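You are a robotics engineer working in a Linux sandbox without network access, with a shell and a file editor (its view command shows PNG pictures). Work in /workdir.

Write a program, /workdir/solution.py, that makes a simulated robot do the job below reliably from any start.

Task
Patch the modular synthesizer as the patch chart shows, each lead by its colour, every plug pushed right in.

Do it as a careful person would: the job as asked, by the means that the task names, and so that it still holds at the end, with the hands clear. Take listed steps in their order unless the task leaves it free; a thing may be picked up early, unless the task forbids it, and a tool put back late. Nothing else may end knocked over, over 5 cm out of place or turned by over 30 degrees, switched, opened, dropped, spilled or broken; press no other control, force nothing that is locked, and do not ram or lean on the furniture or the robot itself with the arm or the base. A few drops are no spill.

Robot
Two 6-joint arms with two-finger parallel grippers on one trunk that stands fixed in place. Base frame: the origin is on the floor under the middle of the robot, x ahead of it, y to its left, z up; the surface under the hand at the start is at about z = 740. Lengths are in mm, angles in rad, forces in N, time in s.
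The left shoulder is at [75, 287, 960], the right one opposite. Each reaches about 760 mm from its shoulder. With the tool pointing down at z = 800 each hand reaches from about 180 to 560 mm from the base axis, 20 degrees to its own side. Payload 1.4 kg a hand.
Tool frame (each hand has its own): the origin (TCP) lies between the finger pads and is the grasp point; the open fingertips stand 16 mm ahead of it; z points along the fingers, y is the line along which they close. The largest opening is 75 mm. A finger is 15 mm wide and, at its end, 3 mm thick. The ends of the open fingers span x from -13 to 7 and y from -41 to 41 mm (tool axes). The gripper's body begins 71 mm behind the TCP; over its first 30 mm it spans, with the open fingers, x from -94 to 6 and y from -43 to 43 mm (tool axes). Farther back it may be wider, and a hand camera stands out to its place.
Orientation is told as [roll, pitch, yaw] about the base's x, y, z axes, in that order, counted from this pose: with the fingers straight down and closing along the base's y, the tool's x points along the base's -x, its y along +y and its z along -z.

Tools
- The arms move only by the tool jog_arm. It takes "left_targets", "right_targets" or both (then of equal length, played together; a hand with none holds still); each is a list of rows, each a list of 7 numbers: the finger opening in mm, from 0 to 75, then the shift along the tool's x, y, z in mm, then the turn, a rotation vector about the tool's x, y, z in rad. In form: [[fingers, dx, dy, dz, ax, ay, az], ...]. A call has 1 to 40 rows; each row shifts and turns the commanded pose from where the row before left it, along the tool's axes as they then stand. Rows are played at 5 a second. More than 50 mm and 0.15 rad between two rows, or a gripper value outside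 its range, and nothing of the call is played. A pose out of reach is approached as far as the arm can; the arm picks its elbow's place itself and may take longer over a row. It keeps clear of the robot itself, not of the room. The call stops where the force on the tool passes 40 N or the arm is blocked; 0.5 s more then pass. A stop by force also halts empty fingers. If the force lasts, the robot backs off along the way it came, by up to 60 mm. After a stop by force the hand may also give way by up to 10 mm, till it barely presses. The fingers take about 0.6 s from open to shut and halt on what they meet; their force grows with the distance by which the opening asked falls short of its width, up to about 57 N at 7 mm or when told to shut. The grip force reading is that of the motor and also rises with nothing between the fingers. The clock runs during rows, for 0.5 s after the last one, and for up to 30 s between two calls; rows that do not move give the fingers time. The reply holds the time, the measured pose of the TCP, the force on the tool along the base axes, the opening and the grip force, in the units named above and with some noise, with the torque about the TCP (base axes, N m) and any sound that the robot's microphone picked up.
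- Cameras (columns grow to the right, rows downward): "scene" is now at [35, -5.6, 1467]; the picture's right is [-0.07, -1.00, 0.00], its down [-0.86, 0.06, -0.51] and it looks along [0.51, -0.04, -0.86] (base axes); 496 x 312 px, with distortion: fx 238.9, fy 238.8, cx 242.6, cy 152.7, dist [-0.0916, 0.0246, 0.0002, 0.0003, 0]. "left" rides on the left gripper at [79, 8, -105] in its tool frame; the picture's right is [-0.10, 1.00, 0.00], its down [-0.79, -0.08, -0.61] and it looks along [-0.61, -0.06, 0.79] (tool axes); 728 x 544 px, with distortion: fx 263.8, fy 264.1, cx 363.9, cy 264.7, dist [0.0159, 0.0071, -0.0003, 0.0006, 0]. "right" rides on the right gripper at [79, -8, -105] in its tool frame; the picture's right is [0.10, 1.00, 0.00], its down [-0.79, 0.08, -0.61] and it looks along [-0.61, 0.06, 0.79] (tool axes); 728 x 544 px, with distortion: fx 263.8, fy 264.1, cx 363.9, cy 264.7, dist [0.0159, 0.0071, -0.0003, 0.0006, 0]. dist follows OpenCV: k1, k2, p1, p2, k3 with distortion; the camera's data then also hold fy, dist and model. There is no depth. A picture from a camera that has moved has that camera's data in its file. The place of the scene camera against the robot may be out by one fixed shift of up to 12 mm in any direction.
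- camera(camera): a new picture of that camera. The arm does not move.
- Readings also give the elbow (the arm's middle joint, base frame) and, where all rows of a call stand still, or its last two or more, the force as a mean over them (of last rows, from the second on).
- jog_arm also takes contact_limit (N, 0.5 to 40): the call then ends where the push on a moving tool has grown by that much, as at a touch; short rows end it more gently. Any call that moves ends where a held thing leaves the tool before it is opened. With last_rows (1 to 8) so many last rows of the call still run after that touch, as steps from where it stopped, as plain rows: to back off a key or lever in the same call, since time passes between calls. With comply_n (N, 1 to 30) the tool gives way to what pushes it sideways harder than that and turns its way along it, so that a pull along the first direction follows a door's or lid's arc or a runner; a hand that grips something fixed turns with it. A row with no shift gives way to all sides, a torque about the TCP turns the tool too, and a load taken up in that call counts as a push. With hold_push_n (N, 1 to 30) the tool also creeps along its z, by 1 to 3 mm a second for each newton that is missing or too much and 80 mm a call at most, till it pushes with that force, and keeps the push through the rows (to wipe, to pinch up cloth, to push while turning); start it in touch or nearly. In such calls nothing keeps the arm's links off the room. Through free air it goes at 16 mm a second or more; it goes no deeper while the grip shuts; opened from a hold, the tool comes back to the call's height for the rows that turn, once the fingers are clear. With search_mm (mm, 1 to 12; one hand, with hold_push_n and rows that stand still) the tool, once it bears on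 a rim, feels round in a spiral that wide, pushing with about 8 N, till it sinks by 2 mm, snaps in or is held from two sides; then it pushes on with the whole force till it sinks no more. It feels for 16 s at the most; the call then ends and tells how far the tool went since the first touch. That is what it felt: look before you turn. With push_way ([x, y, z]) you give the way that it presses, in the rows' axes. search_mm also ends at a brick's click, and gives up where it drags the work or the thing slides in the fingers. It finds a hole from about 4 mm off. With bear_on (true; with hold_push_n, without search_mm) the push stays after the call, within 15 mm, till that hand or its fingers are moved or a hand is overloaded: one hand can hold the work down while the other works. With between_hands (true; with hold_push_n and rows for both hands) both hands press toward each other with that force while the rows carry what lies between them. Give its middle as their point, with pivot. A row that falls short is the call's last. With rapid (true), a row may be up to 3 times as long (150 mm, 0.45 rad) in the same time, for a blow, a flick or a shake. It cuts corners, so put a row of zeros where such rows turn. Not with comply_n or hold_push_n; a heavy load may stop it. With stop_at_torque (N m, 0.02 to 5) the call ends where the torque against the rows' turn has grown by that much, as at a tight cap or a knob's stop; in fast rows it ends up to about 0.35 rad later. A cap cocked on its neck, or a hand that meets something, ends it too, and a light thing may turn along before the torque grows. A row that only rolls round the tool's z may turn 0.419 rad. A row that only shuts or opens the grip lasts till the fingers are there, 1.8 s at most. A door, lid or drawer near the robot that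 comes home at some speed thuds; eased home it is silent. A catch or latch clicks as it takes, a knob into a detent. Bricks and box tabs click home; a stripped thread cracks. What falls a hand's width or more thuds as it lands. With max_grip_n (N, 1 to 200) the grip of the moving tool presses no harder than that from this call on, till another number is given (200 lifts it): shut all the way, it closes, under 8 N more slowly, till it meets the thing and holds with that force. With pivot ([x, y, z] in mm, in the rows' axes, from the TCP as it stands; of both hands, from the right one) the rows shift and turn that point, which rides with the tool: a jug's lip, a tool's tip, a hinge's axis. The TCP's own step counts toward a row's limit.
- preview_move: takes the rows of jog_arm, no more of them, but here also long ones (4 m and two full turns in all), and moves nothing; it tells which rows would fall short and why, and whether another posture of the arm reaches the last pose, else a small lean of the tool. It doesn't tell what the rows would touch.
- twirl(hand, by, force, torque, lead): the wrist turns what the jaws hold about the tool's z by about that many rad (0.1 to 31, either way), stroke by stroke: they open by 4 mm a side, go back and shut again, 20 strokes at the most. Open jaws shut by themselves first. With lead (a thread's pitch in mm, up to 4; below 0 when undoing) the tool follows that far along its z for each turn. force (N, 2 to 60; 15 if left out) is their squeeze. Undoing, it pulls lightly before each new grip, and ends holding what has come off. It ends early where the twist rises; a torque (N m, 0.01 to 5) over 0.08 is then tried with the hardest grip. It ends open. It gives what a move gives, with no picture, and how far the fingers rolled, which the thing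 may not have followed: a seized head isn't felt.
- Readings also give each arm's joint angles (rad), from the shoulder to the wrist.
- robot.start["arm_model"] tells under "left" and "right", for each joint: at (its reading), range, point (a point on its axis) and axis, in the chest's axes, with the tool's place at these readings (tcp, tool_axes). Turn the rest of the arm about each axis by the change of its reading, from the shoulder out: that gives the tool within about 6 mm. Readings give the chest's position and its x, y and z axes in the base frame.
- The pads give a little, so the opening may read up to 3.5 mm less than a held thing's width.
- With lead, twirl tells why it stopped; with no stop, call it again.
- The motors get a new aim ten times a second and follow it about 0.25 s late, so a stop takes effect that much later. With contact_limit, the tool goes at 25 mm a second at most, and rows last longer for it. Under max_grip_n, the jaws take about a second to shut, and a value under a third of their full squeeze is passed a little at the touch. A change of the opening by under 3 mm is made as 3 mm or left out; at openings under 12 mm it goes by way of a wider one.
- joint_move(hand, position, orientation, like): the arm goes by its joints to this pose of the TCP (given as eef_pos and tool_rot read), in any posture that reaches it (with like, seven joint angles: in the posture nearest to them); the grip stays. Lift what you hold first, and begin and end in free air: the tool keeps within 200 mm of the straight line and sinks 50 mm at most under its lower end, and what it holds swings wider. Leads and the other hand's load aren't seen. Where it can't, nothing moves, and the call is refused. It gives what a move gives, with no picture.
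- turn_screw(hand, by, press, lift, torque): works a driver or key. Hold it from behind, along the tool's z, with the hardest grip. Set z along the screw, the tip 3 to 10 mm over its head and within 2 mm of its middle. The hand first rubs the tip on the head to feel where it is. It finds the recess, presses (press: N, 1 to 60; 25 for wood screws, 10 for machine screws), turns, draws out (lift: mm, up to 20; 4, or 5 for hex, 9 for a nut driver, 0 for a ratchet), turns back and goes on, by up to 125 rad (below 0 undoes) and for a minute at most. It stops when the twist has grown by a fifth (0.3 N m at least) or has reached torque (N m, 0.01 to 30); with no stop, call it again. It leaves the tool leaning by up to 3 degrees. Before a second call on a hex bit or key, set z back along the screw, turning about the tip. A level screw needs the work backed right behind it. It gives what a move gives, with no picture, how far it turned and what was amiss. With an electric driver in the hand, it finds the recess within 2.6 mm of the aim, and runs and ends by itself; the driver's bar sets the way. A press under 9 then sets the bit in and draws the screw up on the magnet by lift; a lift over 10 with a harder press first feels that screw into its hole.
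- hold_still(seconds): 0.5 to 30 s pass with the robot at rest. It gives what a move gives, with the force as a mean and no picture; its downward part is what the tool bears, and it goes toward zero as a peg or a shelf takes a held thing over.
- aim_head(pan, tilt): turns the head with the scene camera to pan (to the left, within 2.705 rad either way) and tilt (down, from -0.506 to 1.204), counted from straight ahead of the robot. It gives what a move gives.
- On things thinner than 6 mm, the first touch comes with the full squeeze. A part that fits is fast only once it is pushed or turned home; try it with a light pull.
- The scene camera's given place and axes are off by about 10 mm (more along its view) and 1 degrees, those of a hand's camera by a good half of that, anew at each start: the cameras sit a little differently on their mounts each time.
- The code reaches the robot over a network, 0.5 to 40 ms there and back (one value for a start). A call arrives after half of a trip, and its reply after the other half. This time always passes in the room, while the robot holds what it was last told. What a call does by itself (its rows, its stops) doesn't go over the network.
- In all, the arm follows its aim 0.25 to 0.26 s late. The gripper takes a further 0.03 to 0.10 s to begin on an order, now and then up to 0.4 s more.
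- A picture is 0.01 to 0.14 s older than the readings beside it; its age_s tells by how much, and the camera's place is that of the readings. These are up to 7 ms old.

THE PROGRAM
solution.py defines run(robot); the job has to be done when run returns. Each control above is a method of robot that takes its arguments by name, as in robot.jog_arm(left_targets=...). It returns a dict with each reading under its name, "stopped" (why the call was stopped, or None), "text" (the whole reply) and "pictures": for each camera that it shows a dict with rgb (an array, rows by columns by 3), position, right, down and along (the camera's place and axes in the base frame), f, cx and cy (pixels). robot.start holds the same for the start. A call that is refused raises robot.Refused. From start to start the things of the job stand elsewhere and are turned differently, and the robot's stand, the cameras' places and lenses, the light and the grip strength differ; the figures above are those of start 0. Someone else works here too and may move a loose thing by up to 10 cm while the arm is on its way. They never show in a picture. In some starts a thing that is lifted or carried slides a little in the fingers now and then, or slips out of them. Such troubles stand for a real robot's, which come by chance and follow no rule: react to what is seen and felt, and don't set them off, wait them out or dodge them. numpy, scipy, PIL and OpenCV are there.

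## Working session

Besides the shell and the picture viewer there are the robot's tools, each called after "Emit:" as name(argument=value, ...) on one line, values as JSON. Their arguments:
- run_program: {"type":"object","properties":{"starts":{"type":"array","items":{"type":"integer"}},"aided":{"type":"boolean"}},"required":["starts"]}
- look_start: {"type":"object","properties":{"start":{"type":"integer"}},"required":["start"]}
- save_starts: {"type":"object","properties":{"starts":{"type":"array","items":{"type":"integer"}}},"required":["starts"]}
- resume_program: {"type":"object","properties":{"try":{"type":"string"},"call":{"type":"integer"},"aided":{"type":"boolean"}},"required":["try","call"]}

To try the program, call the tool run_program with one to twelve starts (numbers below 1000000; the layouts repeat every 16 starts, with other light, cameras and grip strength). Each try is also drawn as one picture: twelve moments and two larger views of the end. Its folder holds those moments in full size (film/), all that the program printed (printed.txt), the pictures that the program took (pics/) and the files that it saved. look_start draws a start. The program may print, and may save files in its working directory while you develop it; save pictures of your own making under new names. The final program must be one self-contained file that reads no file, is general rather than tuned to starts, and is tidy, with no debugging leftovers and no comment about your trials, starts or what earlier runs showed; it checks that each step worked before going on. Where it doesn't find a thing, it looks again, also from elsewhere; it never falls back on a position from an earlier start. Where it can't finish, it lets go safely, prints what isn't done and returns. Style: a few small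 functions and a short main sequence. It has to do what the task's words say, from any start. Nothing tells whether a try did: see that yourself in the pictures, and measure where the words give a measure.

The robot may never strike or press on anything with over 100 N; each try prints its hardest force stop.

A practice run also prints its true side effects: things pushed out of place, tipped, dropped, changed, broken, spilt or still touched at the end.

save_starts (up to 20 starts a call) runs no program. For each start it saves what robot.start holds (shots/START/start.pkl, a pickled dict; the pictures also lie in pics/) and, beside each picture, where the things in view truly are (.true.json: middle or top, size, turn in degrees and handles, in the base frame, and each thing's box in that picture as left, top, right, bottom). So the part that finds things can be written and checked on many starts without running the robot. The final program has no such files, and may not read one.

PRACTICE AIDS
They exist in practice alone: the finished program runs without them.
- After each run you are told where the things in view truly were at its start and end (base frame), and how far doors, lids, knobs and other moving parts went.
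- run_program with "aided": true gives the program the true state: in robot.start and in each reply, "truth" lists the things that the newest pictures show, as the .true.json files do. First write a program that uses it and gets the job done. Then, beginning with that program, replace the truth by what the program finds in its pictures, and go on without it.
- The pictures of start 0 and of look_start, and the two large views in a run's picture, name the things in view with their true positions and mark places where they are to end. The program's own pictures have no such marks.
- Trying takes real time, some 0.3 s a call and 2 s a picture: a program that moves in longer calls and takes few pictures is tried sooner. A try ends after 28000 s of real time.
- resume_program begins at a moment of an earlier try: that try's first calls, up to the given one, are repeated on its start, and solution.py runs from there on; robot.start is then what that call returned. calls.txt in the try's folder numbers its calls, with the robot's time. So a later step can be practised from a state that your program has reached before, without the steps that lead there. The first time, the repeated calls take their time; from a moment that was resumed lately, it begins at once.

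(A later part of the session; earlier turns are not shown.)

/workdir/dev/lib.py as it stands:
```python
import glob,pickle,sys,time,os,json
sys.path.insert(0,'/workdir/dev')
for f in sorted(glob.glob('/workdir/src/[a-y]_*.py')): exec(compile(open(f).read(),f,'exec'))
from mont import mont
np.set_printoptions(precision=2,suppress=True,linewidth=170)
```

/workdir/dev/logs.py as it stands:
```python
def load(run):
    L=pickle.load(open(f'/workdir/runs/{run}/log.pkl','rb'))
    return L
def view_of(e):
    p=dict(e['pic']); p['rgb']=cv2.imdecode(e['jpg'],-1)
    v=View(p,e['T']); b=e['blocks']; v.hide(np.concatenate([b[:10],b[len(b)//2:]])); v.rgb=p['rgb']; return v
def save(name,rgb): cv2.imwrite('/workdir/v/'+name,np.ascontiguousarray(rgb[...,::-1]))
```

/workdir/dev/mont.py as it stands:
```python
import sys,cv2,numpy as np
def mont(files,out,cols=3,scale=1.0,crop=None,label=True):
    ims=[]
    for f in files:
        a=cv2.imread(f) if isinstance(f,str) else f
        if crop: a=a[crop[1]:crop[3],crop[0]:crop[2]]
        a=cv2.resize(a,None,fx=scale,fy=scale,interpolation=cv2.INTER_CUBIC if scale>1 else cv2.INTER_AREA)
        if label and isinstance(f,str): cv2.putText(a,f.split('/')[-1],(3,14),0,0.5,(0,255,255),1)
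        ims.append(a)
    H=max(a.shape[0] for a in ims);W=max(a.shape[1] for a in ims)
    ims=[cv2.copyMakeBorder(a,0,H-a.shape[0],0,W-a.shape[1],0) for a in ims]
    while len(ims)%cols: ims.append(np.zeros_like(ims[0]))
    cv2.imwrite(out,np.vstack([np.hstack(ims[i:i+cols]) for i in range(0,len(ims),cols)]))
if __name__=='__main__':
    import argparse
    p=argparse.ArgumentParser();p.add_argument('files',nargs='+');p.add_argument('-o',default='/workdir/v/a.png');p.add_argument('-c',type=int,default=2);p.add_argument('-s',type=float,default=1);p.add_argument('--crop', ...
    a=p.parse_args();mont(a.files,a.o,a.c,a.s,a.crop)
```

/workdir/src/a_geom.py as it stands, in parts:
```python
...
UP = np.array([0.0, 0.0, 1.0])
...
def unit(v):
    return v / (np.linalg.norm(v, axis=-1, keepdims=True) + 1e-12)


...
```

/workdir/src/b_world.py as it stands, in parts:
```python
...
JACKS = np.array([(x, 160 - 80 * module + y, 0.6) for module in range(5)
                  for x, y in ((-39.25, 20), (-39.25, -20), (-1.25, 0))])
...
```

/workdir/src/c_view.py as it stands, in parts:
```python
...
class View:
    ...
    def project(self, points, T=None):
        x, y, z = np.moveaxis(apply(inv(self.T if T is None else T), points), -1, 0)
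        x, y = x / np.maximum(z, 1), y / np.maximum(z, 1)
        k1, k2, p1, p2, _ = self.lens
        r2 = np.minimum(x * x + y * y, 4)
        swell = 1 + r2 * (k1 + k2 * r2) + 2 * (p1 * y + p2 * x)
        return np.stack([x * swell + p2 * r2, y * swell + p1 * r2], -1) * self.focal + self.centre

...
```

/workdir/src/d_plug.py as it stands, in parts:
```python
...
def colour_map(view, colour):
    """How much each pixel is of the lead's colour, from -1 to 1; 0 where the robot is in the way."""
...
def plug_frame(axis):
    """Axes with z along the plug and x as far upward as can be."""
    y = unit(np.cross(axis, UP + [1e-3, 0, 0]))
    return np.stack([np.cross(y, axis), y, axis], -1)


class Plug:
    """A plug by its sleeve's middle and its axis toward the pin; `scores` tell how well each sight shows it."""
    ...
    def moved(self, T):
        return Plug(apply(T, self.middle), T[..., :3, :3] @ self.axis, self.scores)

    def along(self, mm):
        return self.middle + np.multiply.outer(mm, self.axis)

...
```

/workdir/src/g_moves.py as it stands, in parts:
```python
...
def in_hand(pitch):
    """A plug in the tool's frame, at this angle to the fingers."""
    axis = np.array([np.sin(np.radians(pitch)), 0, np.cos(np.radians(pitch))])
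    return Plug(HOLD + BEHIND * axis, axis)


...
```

Emit:
run_program(starts=[1], aided=true)

```text
start 1: the program crashed; ended at 701 s after 300 calls; force stops 0; side effects: none; picture: runs/017_start1/film.png
truly, at the start (base frame, mm): red patch lead middle [388.0, -167.0, 743.0]; red plug middle [406.0, -262.0, 745.0], turned 178.0 degrees; red plug middle [364.0, -261.0, 745.0], turned 178.0 degrees; yellow patch lead middle [347.0, -24.0, 743.0]; yellow plug middle [348.0, 73.0, 745.0], turned -14.0 degrees; yellow plug middle [389.0, 63.0, 745.0], turned -14.0 degrees; blue patch lead middle [624.0, -79.0, 743.0]; blue plug middle [678.0, -160.0, 745.0], turned -158.0 degrees; blue plug middle [639.0, -175.0, 745.0], turned -158.0 degrees; green patch lead middle [443.0, 138.0, 765.0]; green plug middle [487.0, 208.0, 745.0], turned -32.0 degrees; green plug middle [522.0, 185.0, 745.0], turned -32.0 degrees; pink patch lead middle [288.0, -70.0, 743.0]; pink plug middle [312.0, -164.0, 745.0], turned -177.0 degrees; pink plug middle [270.0, -165.0, 745.0], turned -178.0 degrees; speed knob middle [308.0, 465.0, 748.0], turned -40.0 degrees
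truly, at the end (base frame, mm): red patch lead middle [342.0, 188.0, 746.0]; red plug middle [431.0, 127.0, 747.0], turned -135.0 degrees; red plug middle [372.0, 106.0, 746.0], turned -123.0 degrees; yellow patch lead middle [347.0, -25.0, 743.0]; yellow plug middle [348.0, 72.0, 745.0], turned -13.0 degrees; yellow plug middle [389.0, 63.0, 746.0], turned -14.0 degrees; blue patch lead middle [624.0, -79.0, 743.0]; blue plug middle [678.0, -160.0, 745.0], turned -158.0 degrees; blue plug middle [639.0, -175.0, 745.0], turned -158.0 degrees; green patch lead middle [415.0, 178.0, 749.0]; green plug middle [485.0, 216.0, 747.0], turned 123.0 degrees; green plug middle [507.0, 208.0, 748.0], turned 89.0 degrees; pink patch lead middle [288.0, -70.0, 743.0]; pink plug middle [312.0, -164.0, 745.0], turned -177.0 degrees; pink plug middle [270.0, -165.0, 745.0], turned -178.0 degrees; modular synthesizer middle [521.0, -94.0, 770.0], turned -90.0 degrees
s far as the arm can: row 1 (row 1: the arm would meet the other arm; short by 8.0 mm and 0.017 rad)'] [114.9  63.5 154.7  97.9 194.9 -81.3]
[292 692s]   look#110 r (0, 32, 0) UNPLACED
[292 692s] found P([-92.2 221.2 -40.7] [ 63 -78  0] [13 61])
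[292 692s] grasp 24.9 right P([-92.2 221.2 -40.7] [ 63 -78  0] [13 61]) [90. 16.  0.] False
[293 694s]   STOP left ['left hand out of reach, approached as far as the arm can: row 1 (row 1: the arm would meet the other arm; short by 7.0 mm and 0.017 rad)'] [-82.8  80.9  80.4 145.6 158.1  45.4]
[294 695s]   STOP right ['right hand out of reach, approached as far as the arm can: row 1 (row 1: the arm would meet the other arm; short by 9.0 mm and 0.017 rad)'] [114.9  63.5 154.7  97.9 194.9 -81.3]
[295 696s]   STOP left ['left hand out of reach, approached as far as the arm can: row 1 (row 1: the arm would meet the other arm; short by 6.0 mm and 0.017 rad)'] [-82.8  80.9  80.4 145.6 158.1  45.4]
[296 696s]   look#111 l (145, 145, 7) [ 0.2  0.   0.1 -0.   0.8  0.2] 2 
[297 698s]   STOP right ['right hand out of reach, approached as far as the arm can: row 1 (row 1: the arm would meet the other arm; short by 8.0 mm and 0.017 rad)'] [114.9  63.5 154.7  97.9 194.9 -81.3]
[298 698s]   look#112 r (0, 31, 0) UNPLACED
[298 698s] found P([-92.1 221.2 -41.1] [ 63 -78  0] [13 61])
[298 698s] grasp 24.8 right P([-92.1 221.2 -41.1] [ 63 -78  0] [13 61]) [90. 16.  0.] False
[299 700s]   STOP left ['left hand out of reach, approached as far as the arm can: row 1 (row 1: the arm would meet the other arm; short by 6.0 mm and 0.017 rad)'] [-82.8  81.   80.1 145.8 158.1  45.5]
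[300 701s]   STOP right ['right hand out of reach, approached as far as the arm can: row 1 (row 1: the arm would meet the other arm; short by 9.0 mm and 0.017 rad)'] [115.   63.5 154.7  97.9 194.9 -81.2]
[300 701s] ===== end
Traceback (most recent call last):
  File "solution.py", line 995, in run
    pickle.dump(LOG, open('log.pkl', 'wb')); pickle.dump(STATES, open('states.pkl', 'wb')); print('real s', round(time.time() - t0), 'cpu', round(time.process_time()))
                                             ~~~~~~~~~~~^^^^^^^^^^^^^^^^^^^^^^^^^^^^^^^^^^
_pickle.PicklingError: Can't pickle <class '<run_path>.Linkage'>: import of module '<run_path>' failed
```

```bash
cd /workdir; grep -v 'look#.*[0-9] $' runs/017_start1/printed.txt | cut -c1-190 | head -70
```

```text
[33 98s] ===== calibrated
[33 98s] ===== red 0
[37 114s]   STOP right ["right hand out of reach, approached as far as the arm can: row 20 (row 20: the arm would meet the robot's body; short by 10.0 mm and 0.052 rad)"] [-13.5 -66.5 235.7 
[38 114s] found P([-155.7 -165.3 -43.5] [  2 -100  -1] [37 73]) P([-112.4 -166.5 -44.5] [  1 -100  0] [ 0 68])
[38 114s] grasp 2.7 right P([-155.7 -165.3 -43.5] [  2 -100  -1] [37 73]) [58.  0.  0.] True
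[42 133s] close P([-155.7 -165.3 -43.5] [  2 -100  -1] [37 73]) P([-155.4 -166.2 -44. ] [ -1 -100  0] [10 20 97])
[45 141s] down [0.7 3.7 2.3]
[46 143s] gap 9.3
[54 170s] held P([ 2.4 0. 15.1] [85 0 53] []) P([ 6.8 0.3 19. ] [98 -3 22] [51 31])
[61 193s] hover [-1.2 -0.1  5.7]
[62 199s] touch [-0.1  0.5 -0.2]
[63 201s] feel 0 [-0.2  0.6 -1.1]
[64 204s] feel 1 [ 0.4  0.8 -1.6]
[65 206s] feel 2 [ 0.7  1.1 -1.7]
[66 209s] feel 3 [ 1.5  0.9 -1.8]
[67 212s] feel 4 [ 2.4  1.1 -1.5]
[68 215s] feel 5 [-0.6 -1.3 -1.4]
[69 218s] feel 6 [ 0.1 -1.8 -2.8]
[74 228s] held P([ 6.8 0.3 19. ] [98 -3 22] [51 31]) P([ 7.1 0.2 16.6] [99 1 13] [51 24])
[75 235s] rest P([-160.  210.  -44.5] [ 97 -26  0] [])
[85 281s]   STOP right ['right hand out of reach, approached as far as the arm can: row 13 (row 13: the arm would meet the other arm; short by 8.0 mm and 0.052 rad)'] [ 121.3   81.   141.7  
[86 281s]   look#20 r (15, 15, 1) UNPLACED
[86 281s] found P([-89.3 223.9 -44.4] [ 69 -73  0] [-1 84]) P([-149.5 196.5 -33.3] [ 9 -32 94] [47 51])
[86 281s] grasp 22.3 left P([-89.3 223.9 -44.4] [ 69 -73  0] [-1 84]) [120.   0. 180.] False
[87 286s]   STOP right ['right hand out of reach, approached as far as the arm can: row 9 (row 9: the arm would meet the other arm; short by 12.0 mm and 0.035 rad)'] [116.   64.6 153.7  94.1
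[88 287s]   STOP left ['left hand out of reach, approached as far as the arm can: row 5 (row 5: the arm would meet the other arm; short by 7.0 mm and 0.017 rad)'] [-85.   80.8  83.5 142.9 15
[89 289s]   STOP left ['left hand out of reach, approached as far as the arm can: row 1 (row 1: the arm would meet the other arm; short by 6.0 mm and 0.017 rad)'] [-84.7  81.   83.  141.9 15
[91 290s]   STOP right ['right hand out of reach, approached as far as the arm can: row 1 (row 1: the arm would meet the other arm; short by 8.0 mm and 0.017 rad)'] [115.   64.3 154.4  99.4 
[92 290s]   look#22 r (2, 64, 0) UNPLACED
[93 292s]   STOP left ['left hand out of reach, approached as far as the arm can: row 1 (row 1: the arm would meet the other arm; short by 5.0 mm and 0.017 rad)'] [-84.6  81.   83.  141.9 15
[95 293s]   STOP right ['right hand out of reach, approached as far as the arm can: row 1 (row 1: the arm would meet the other arm; short by 7.0 mm and 0.017 rad)'] [115.   64.3 154.5  99.4 
[96 293s]   look#24 r (1, 64, 0) UNPLACED
[97 298s]   STOP left ['left hand out of reach, approached as far as the arm can: row 1 (row 1: the arm would meet the other arm; short by 6.0 mm and 0.017 rad)'] [-84.6  81.   83.  141.8 15
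[99 300s]   STOP right ['right hand out of reach, approached as far as the arm can: row 1 (row 1: the arm would meet the other arm; short by 8.0 mm and 0.017 rad)'] [114.9  64.6 154.   99.8 
[100 300s]   look#26 r (1, 64, 0) UNPLACED
[101 307s]   STOP left ['left hand out of reach, approached as far as the arm can: row 1 (row 1: the arm would meet the other arm; short by 6.0 mm and 0.017 rad)'] [-84.7  81.1  82.7 141.9 1
[103 308s]   STOP right ['right hand out of reach, approached as far as the arm can: row 1 (row 1: the arm would meet the other arm; short by 8.0 mm and 0.017 rad)'] [114.9  64.4 154.2  99.7
[104 308s]   look#28 r (1, 64, 0) UNPLACED
[105 318s]   STOP left ['left hand out of reach, approached as far as the arm can: row 1 (row 1: the arm would meet the other arm; short by 7.0 mm and 0.017 rad)'] [-84.7  81.1  82.7 141.8 1
[107 319s]   STOP right ['right hand out of reach, approached as far as the arm can: row 1 (row 1: the arm would meet the other arm; short by 8.0 mm and 0.017 rad)'] [114.9  64.2 154.6  99.6
[108 319s]   look#30 r (1, 65, 0) UNPLACED
[108 319s] found P([-24.9 337.9 11.2] [ 66 -8 -75] [ 0 54 0 54 0 54 0 54 0 54]) P([-76.9 298.1  9.4] [-98 -7 20] [ 0 48 0 49 0 49 0 48 0 48])
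[108 319s] grasp 29.6 right P([-24.9 337.9 11.2] [ 66 -8 -75] [ 0 54 0 54 0 54 0 54 0 54]) [58. 75.  0.] True
[109 330s]   STOP left ['left hand out of reach, approached as far as the arm can: row 1 (row 1: the arm would meet the other arm; short by 6.0 mm and 0.017 rad)'] [-84.8  81.3  82.3 141.9 1
[110 331s]   STOP right ['right hand out of reach, approached as far as the arm can: row 1 (row 1: the arm would meet the other arm; short by 8.0 mm and 0.017 rad)'] [114.9  64.1 154.8  99.5
[111 332s]   STOP left ['left hand out of reach, approached as far as the arm can: row 1 (row 1: the arm would meet the other arm; short by 6.0 mm and 0.017 rad)'] [-84.7  81.   82.7 141.6 1
[113 334s]   STOP right ['right hand out of reach, approached as far as the arm can: row 1 (row 1: the arm would meet the other arm; short by 8.0 mm and 0.017 rad)'] [114.8  64.  154.8  99.5
[114 334s]   look#32 r (2, 67, 0) UNPLACED
[115 336s]   STOP left ['left hand out of reach, approached as far as the arm can: row 1 (row 1: the arm would meet the other arm; short by 6.0 mm and 0.017 rad)'] [-84.7  81.1  82.6 141.6 1
[117 337s]   STOP right ['right hand out of reach, approached as far as the arm can: row 1 (row 1: the arm would meet the other arm; short by 7.0 mm and 0.017 rad)'] [114.8  64.2 154.6  99.7
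[118 337s]   look#34 r (1, 66, 0) UNPLACED
[119 342s]   STOP left ['left hand out of reach, approached as far as the arm can: row 1 (row 1: the arm would meet the other arm; short by 6.0 mm and 0.017 rad)'] [-84.7  81.2  82.3 141.8 1
[121 343s]   STOP right ['right hand out of reach, approached as far as the arm can: row 1 (row 1: the arm would meet the other arm; short by 8.0 mm and 0.017 rad)'] [114.7  64.1 154.5  99.7
[122 343s]   look#36 r (1, 67, 0) UNPLACED
[123 350s]   STOP left ['left hand out of reach, approached as far as the arm can: row 1 (row 1: the arm would meet the other arm; short by 6.0 mm and 0.017 rad)'] [-84.7  81.3  82.  141.9 1
[125 351s]   STOP right ['right hand out of reach, approached as far as the arm can: row 1 (row 1: the arm would meet the other arm; short by 8.0 mm and 0.017 rad)'] [114.7  64.  154.8  99.5
[126 351s]   look#38 r (1, 66, 0) UNPLACED
[127 360s]   STOP left ['left hand out of reach, approached as far as the arm can: row 1 (row 1: the arm would meet the other arm; short by 6.0 mm and 0.017 rad)'] [-84.7  81.3  82.  141.8 1
[129 361s]   STOP right ['right hand out of reach, approached as far as the arm can: row 1 (row 1: the arm would meet the other arm; short by 7.0 mm and 0.017 rad)'] [114.7  63.9 154.9  99.5
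[130 361s]   look#40 r (1, 67, 0) UNPLACED
[130 361s] found P([-24.6 337.6 10.7] [ 64 -9 -76] [ 0 54 0 54 0 56 0 55 0 55]) P([-78.1 296.8 10.3] [-44 75 -50] [ 0 51 0 51 0 51 0 51 0 51]) P([-70.8 308.3  0.7] [-99  1 13] [ 0 47 0 47 0 
[130 361s] grasp 18.5 left P([-78.1 296.8 10.3] [-44 75 -50] [ 0 51 0 51 0 51 0 51 0 51]) [58.  0.  0.] True
[131 372s]   STOP right ['right hand out of reach, approached as far as the arm can: row 1 (row 1: the arm would meet the other arm; short by 8.0 mm and 0.017 rad)'] [114.7  63.9 154.9  99.5
[132 373s]   STOP left ['left hand out of reach, approached as far as the arm can: row 1 (row 1: the arm would meet the other arm; short by 6.0 mm and 0.017 rad)'] [-84.8  81.5  81.5 142.9 1
[133 375s]   STOP left ['left hand out of reach, approached as far as the arm can: row 1 (row 1: the arm would meet the other arm; short by 6.0 mm and 0.017 rad)'] [-84.2  81.6  81.2 142.3 1
[135 376s]   STOP right ['right hand out of reach, approached as far as the arm can: row 1 (row 1: the arm would meet the other arm; short by 8.0 mm and 0.017 rad)'] [114.7  63.9 154.8 100. 
[136 376s]   look#42 r (0, 73, 0) UNPLACED
[137 377s]   STOP left ['left hand out of reach, approached as far as the arm can: row 1 (row 1: the arm would meet the other arm; short by 6.0 mm and 0.017 rad)'] [-84.2  81.6  81.1 142.3 1
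[139 378s]   STOP right ['right hand out of reach, approached as far as the arm can: row 1 (row 1: the arm would meet the other arm; short by 7.0 mm and 0.017 rad)'] [114.7  64.  154.8 100. 
[140 378s]   look#44 r (1, 73, 0) UNPLACED
```

View /workdir/runs/017_start1/film.png

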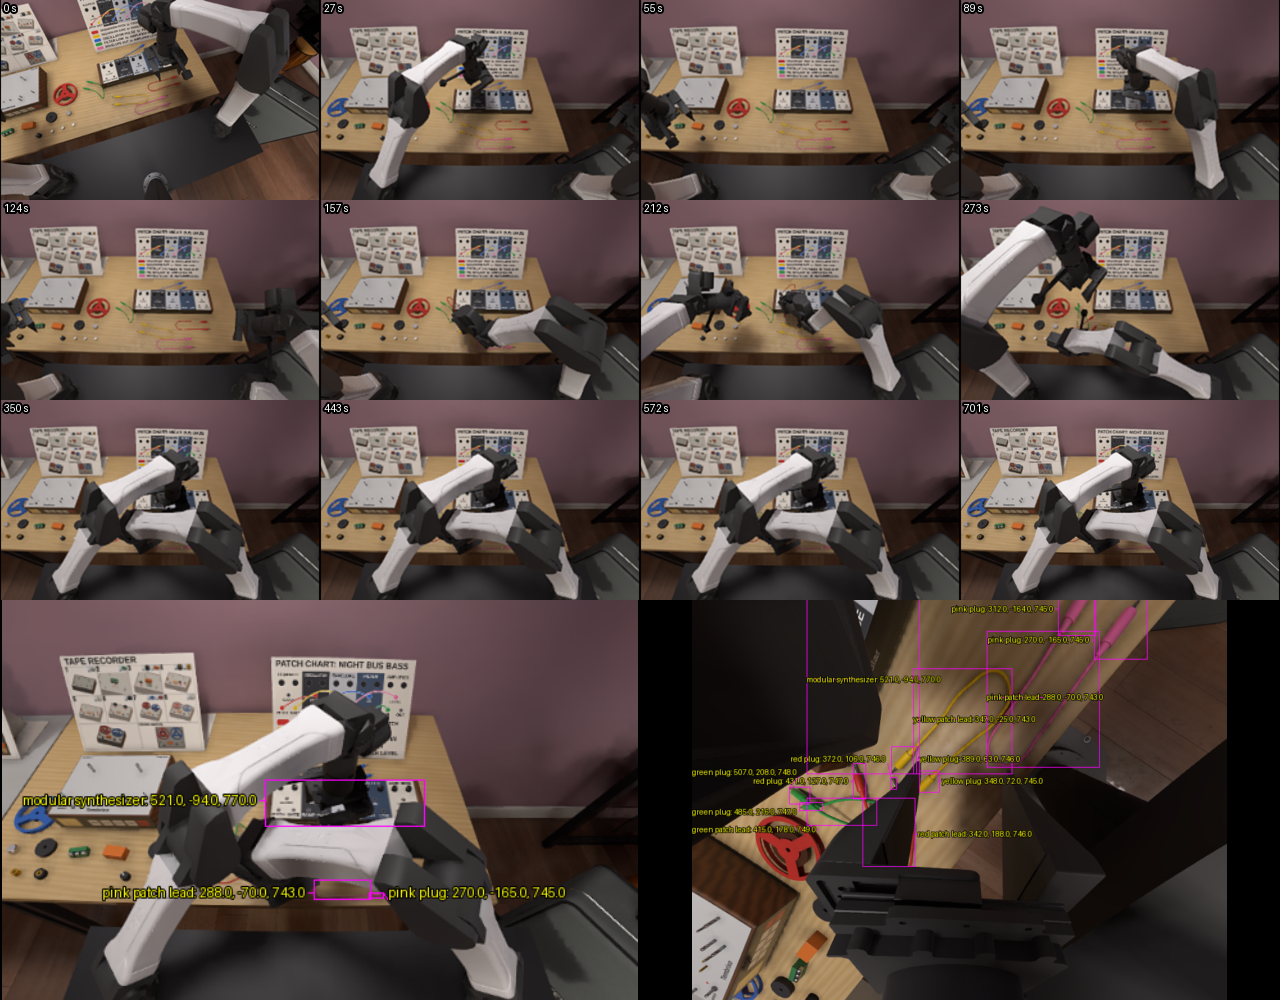

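```bash
cd /workdir && grep -E '^\[(3[4-9]|[4-7][0-9]) ' runs/017_start1/printed.txt | grep look | cut -c1-120; cat >> dev/logs.py <<'E'
def closeup(e,centre,plugs=(),size=120,k=4,gain=1.3):
    v=view_of(e); c=v.project(np.array(centre,float)); x0,y0=(c-size/2).round().astype(int)
    pad=cv2.copyMakeBorder(v.rgb,300,300,300,300,0); x0,y0=np.clip([x0,y0],-300,[728+300-size,544+300-size])
    im=cv2.resize(cv2.convertScaleAbs(pad[y0+300:y0+300+size,x0+300:x0+300+size],alpha=gain),None,fx=k,fy=k,interpolation=cv2.INTER_CUBIC)
    px=lambda p:((v.project(p)-[x0,y0]+0.5)*k).astype(np.int32)
    for p,col in zip(plugs,[(0,255,0),(0,255,255),(255,255,255)]*3):
        F=plug_frame(p.axis); a=np.linspace(0,6.28,20); ring=np.c_[np.cos(a),np.sin(a),0*a]@F.T
        for r,s0,s1 in((5.5,-13,13),(1.75,13,27)):
            cv2.polylines(im,[cv2.convexHull(px(np.vstack([p.along(s0)+r*ring,p.along(s1)+r*ring])))],True,col,1)
    for j in JACKS: cv2.drawMarker(im,tuple(int(x) for x in px(j)),(255,255,0),0,5)
    return im
def sheet(name,ims,cols):
    ims=list(ims)+[np.zeros_like(ims[0])]*(-len(ims)%cols)
    save(name,np.vstack([np.hstack(ims[i:i+cols]) for i in range(0,len(ims),cols)]))
E
cat > dev/m24.py <<'E'
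exec(open('/workdir/dev/lib.py').read()); exec(open('/workdir/dev/logs.py').read())
L=load('017_start1')
h=Plug(np.array([6.8,.3,19]),unit(np.array([98,-3,22.])))
ims=[closeup(L[i],JACKS[0]+30*UP,[h.moved(L[j]['tool']),in_hand(58).moved(L[j]['tool'])],150,4) for i,j in((15,15),(16,15),(17,17),(18,17))]
sheet('a.png',ims,2)
print([t for t in L[16]['truth'] if t['name']=='red plug'])
print(L[15]['joints'])
E
python3 dev/m24.py
```

```text
[36 109s]   look#12 l (167, 168, 6) [ 0.1 -0.3  0.3  0.3  0.2  0.2] 3 
[38 114s]   look#13 r (129, 146, 0) [ 0.3 -0.1 -0.1  1.  -0.5  2.5] 4 
[42 133s]   look#14 r (42, 47, 8) [ 0.4 -0.5 -0.3  0.4 -0.3 -1.3] 7 
[52 164s]   look#15 r (47, 55, 4) [-0.5 -0.3  0.1  0.4 -0.3 -0.7] 5 
[54 170s]   look#16 l (108, 119, 1) [-0.5 -0.2  0.1  1.2  1.1  2.8] 7 
[72 226s]   look#17 r (43, 55, 0) [-0.2 -0.2 -0.  -0.1 -0.2 -1.1] 1 
[74 228s]   look#18 l (45, 47, 3) [-0.3 -0.2  0.1 -0.1 -0.   0.6] 2 
[{'name': 'red plug', 'centre': [440.0, 53.0, 760.0], 'size': [11.0, 11.0, 50.0], 'yaw': 130.0, 'tilt': 38, 'foot_top_z': [736.0, 785.0]}, {'name': 'red plug', 'centre': [480.0, 85.0, 829.0], 'size': [11.0, 11.0, 50.0], 'yaw': 129.0, 'tilt': 1, 'foot_top_z': [804.0, 854.0]}]
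[ 0.75  0.64  1.86 -0.41  1.59  0.05]
```

View /workdir/v/a.png

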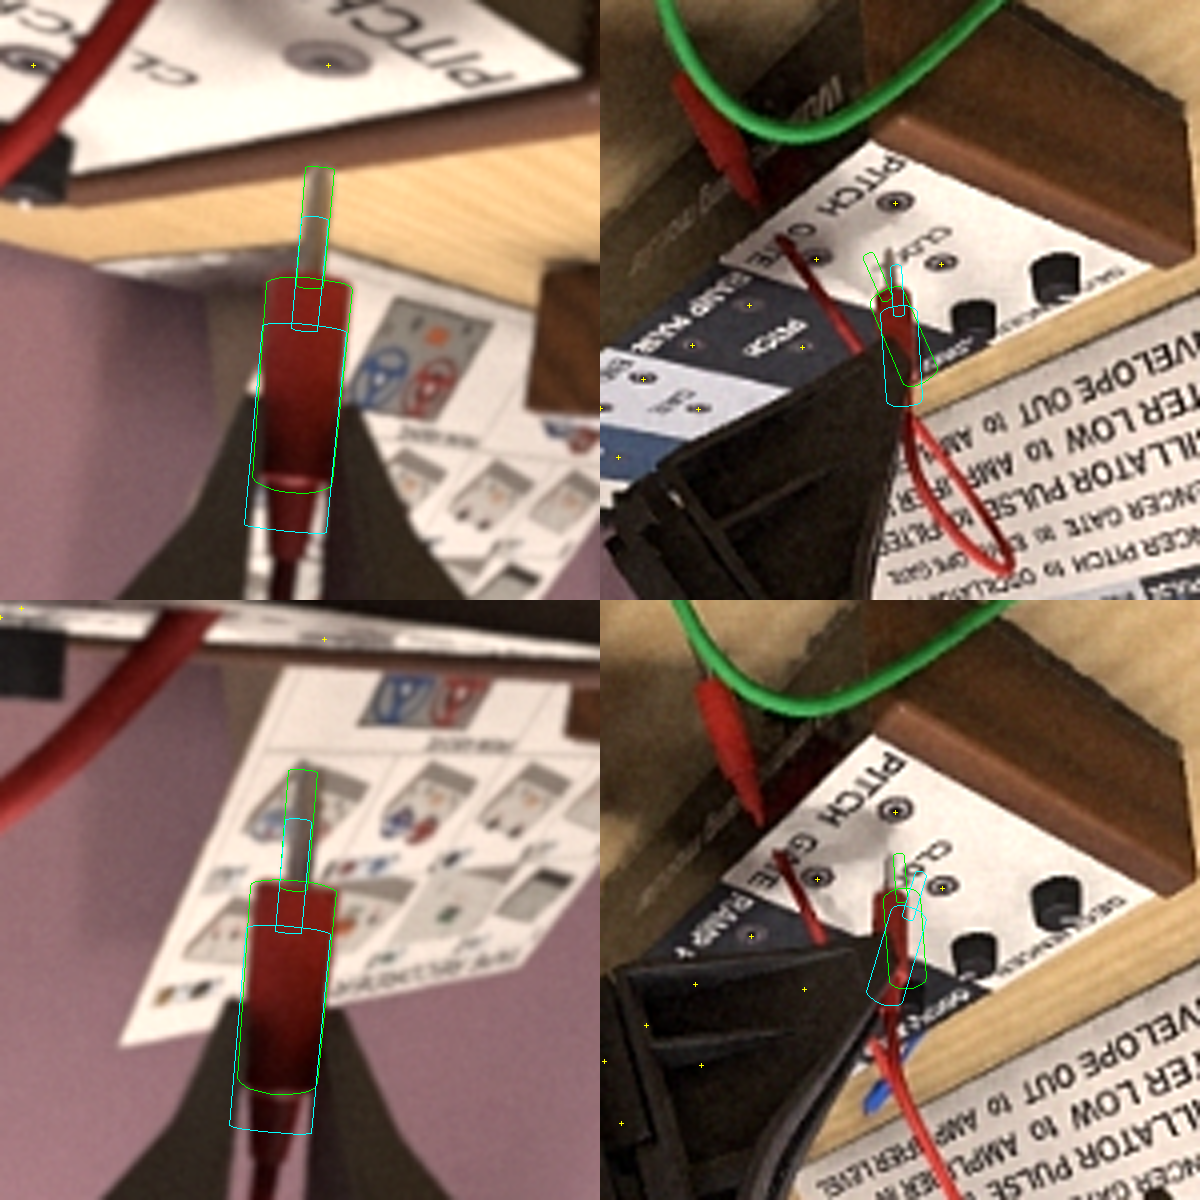

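```bash
cd /workdir && cat >> dev/logs.py <<'E'
def mapup(e,centre,colour,size=120,k=4):
    v=view_of(e); c=v.project(np.array(centre,float)); x0,y0=(c-size/2).round().astype(int)
    f=v.free.copy(); v.free[:]=1; m=((colour_map(v,colour)+1)*127).astype(np.uint8)
    im=np.dstack([m,m,np.maximum(m,((1-f)*120).astype(np.uint8))]); pad=cv2.copyMakeBorder(im,300,300,300,300,0)
    return cv2.resize(pad[y0+300:y0+300+size,x0+300:x0+300+size],None,fx=k,fy=k,interpolation=cv2.INTER_NEAREST)
E
cat > dev/m24.py <<'E'
exec(open('/workdir/dev/lib.py').read()); exec(open('/workdir/dev/logs.py').read())
L=load('017_start1')
ims=[closeup(L[i],JACKS[0]+50*UP,[],80,6,1.8) for i in(15,16,18)]+[mapup(L[i],JACKS[0]+50*UP,'red',80,6) for i in(15,16,18)]
sheet('a.png',ims,3)
E
python3 dev/m24.py
```

```text
(no output)
```

View /workdir/v/a.png

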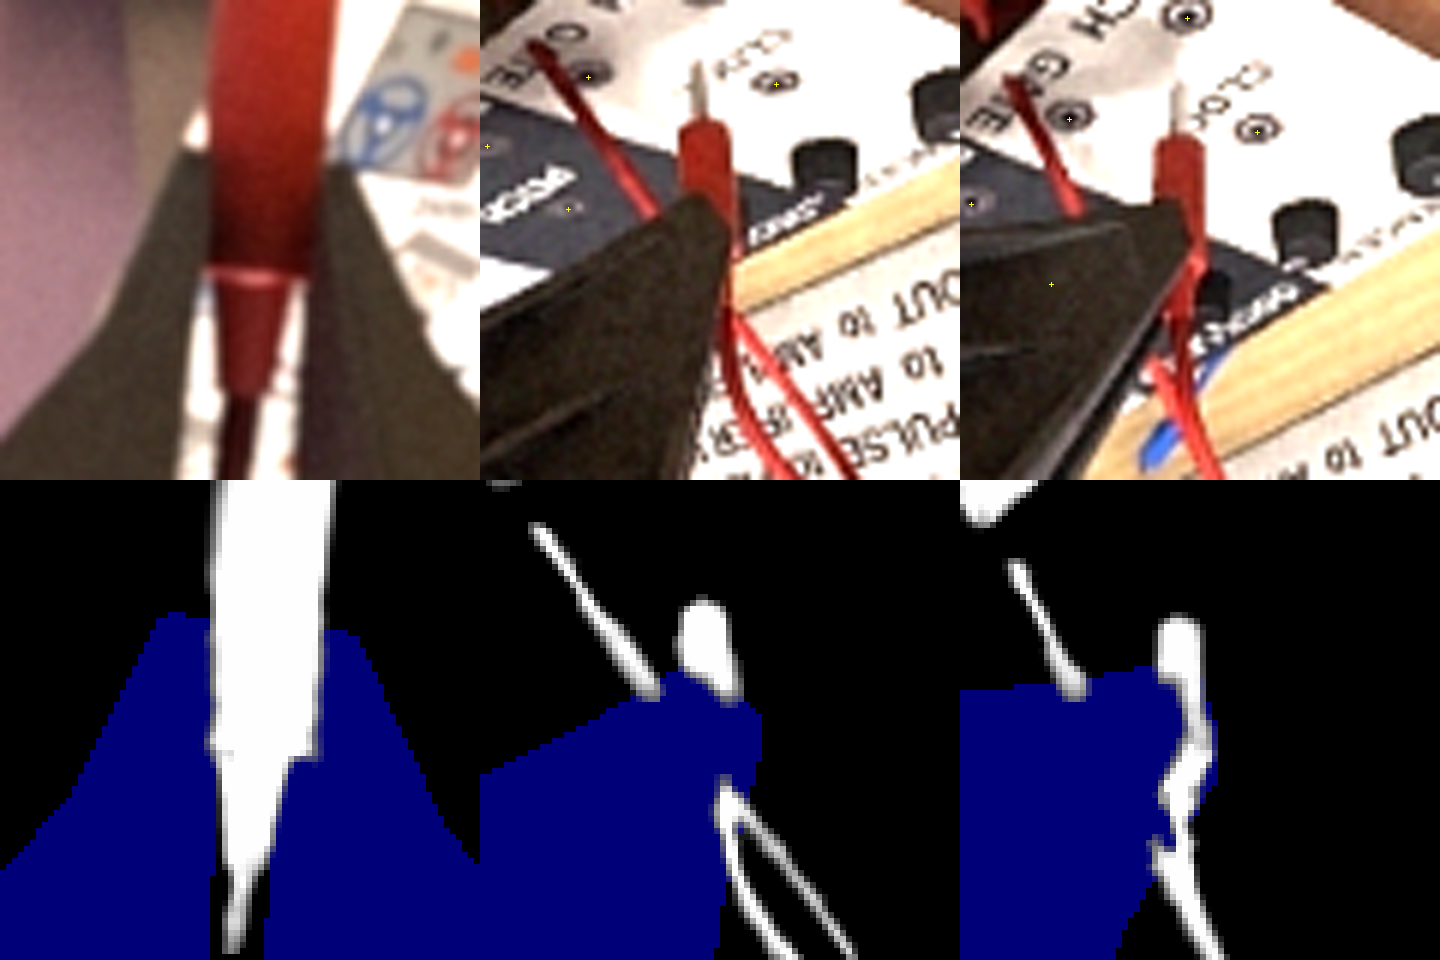

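```bash
cd /workdir && ls runs/011_start1/film runs/011_start1/pics runs/017_start1/film | head -70; tail -5 runs/011_start1/printed.txt | cut -c1-200
```

```text
runs/011_start1/film:
00_0s.png
01_7s.png
02_12s.png
03_19s.png
04_26s.png
05_33s.png
06_48s.png
07_56s.png
08_62s.png
09_68s.png
10_73s.png
11_73s.png

runs/011_start1/pics:
000_left.json
000_left.png
000_right.json
000_right.png
000_scene.json
000_scene.png
005_left.json
005_left.png
007_left.json
007_left.png
010_left.json
010_left.png
012_left.json
012_left.png
014_left.json
014_left.png
017_left.json
017_left.png
019_left.json
019_left.png
022_left.json
022_left.png
026_right.json
026_right.png
028_right.json
028_right.png
030_right.json
030_right.png
033_right.json
033_right.png
035_right.json
035_right.png
037_right.json
037_right.png
040_right.json
040_right.png
042_right.json
042_right.png
048_left.json
048_left.png
050_left.json
050_left.png
052_left.json
052_left.png
055_left.json
055_left.png
057_left.json
057_left.png
059_left.json
059_left.png
062_left.json
062_left.png

runs/017_start1/film:
00_0s.png
 look left 184 190 4 [ 0.01 -0.09  0.19  3.06  1.89  1.56] True
 look left 184 190 4 [ 0.01 -0.07  0.19  3.04  1.88  1.69] True
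 look left 184 190 4 [ 0.01 -0.04  0.16  3.27  1.76  1.78] True
 look left 184 190 4 [-0.03 -0.04  0.13  3.2   2.16  1.6 ] True
 look left 183 190 4 [-0.04 -0.08  0.13  3.13  2.09  1.33] True
```

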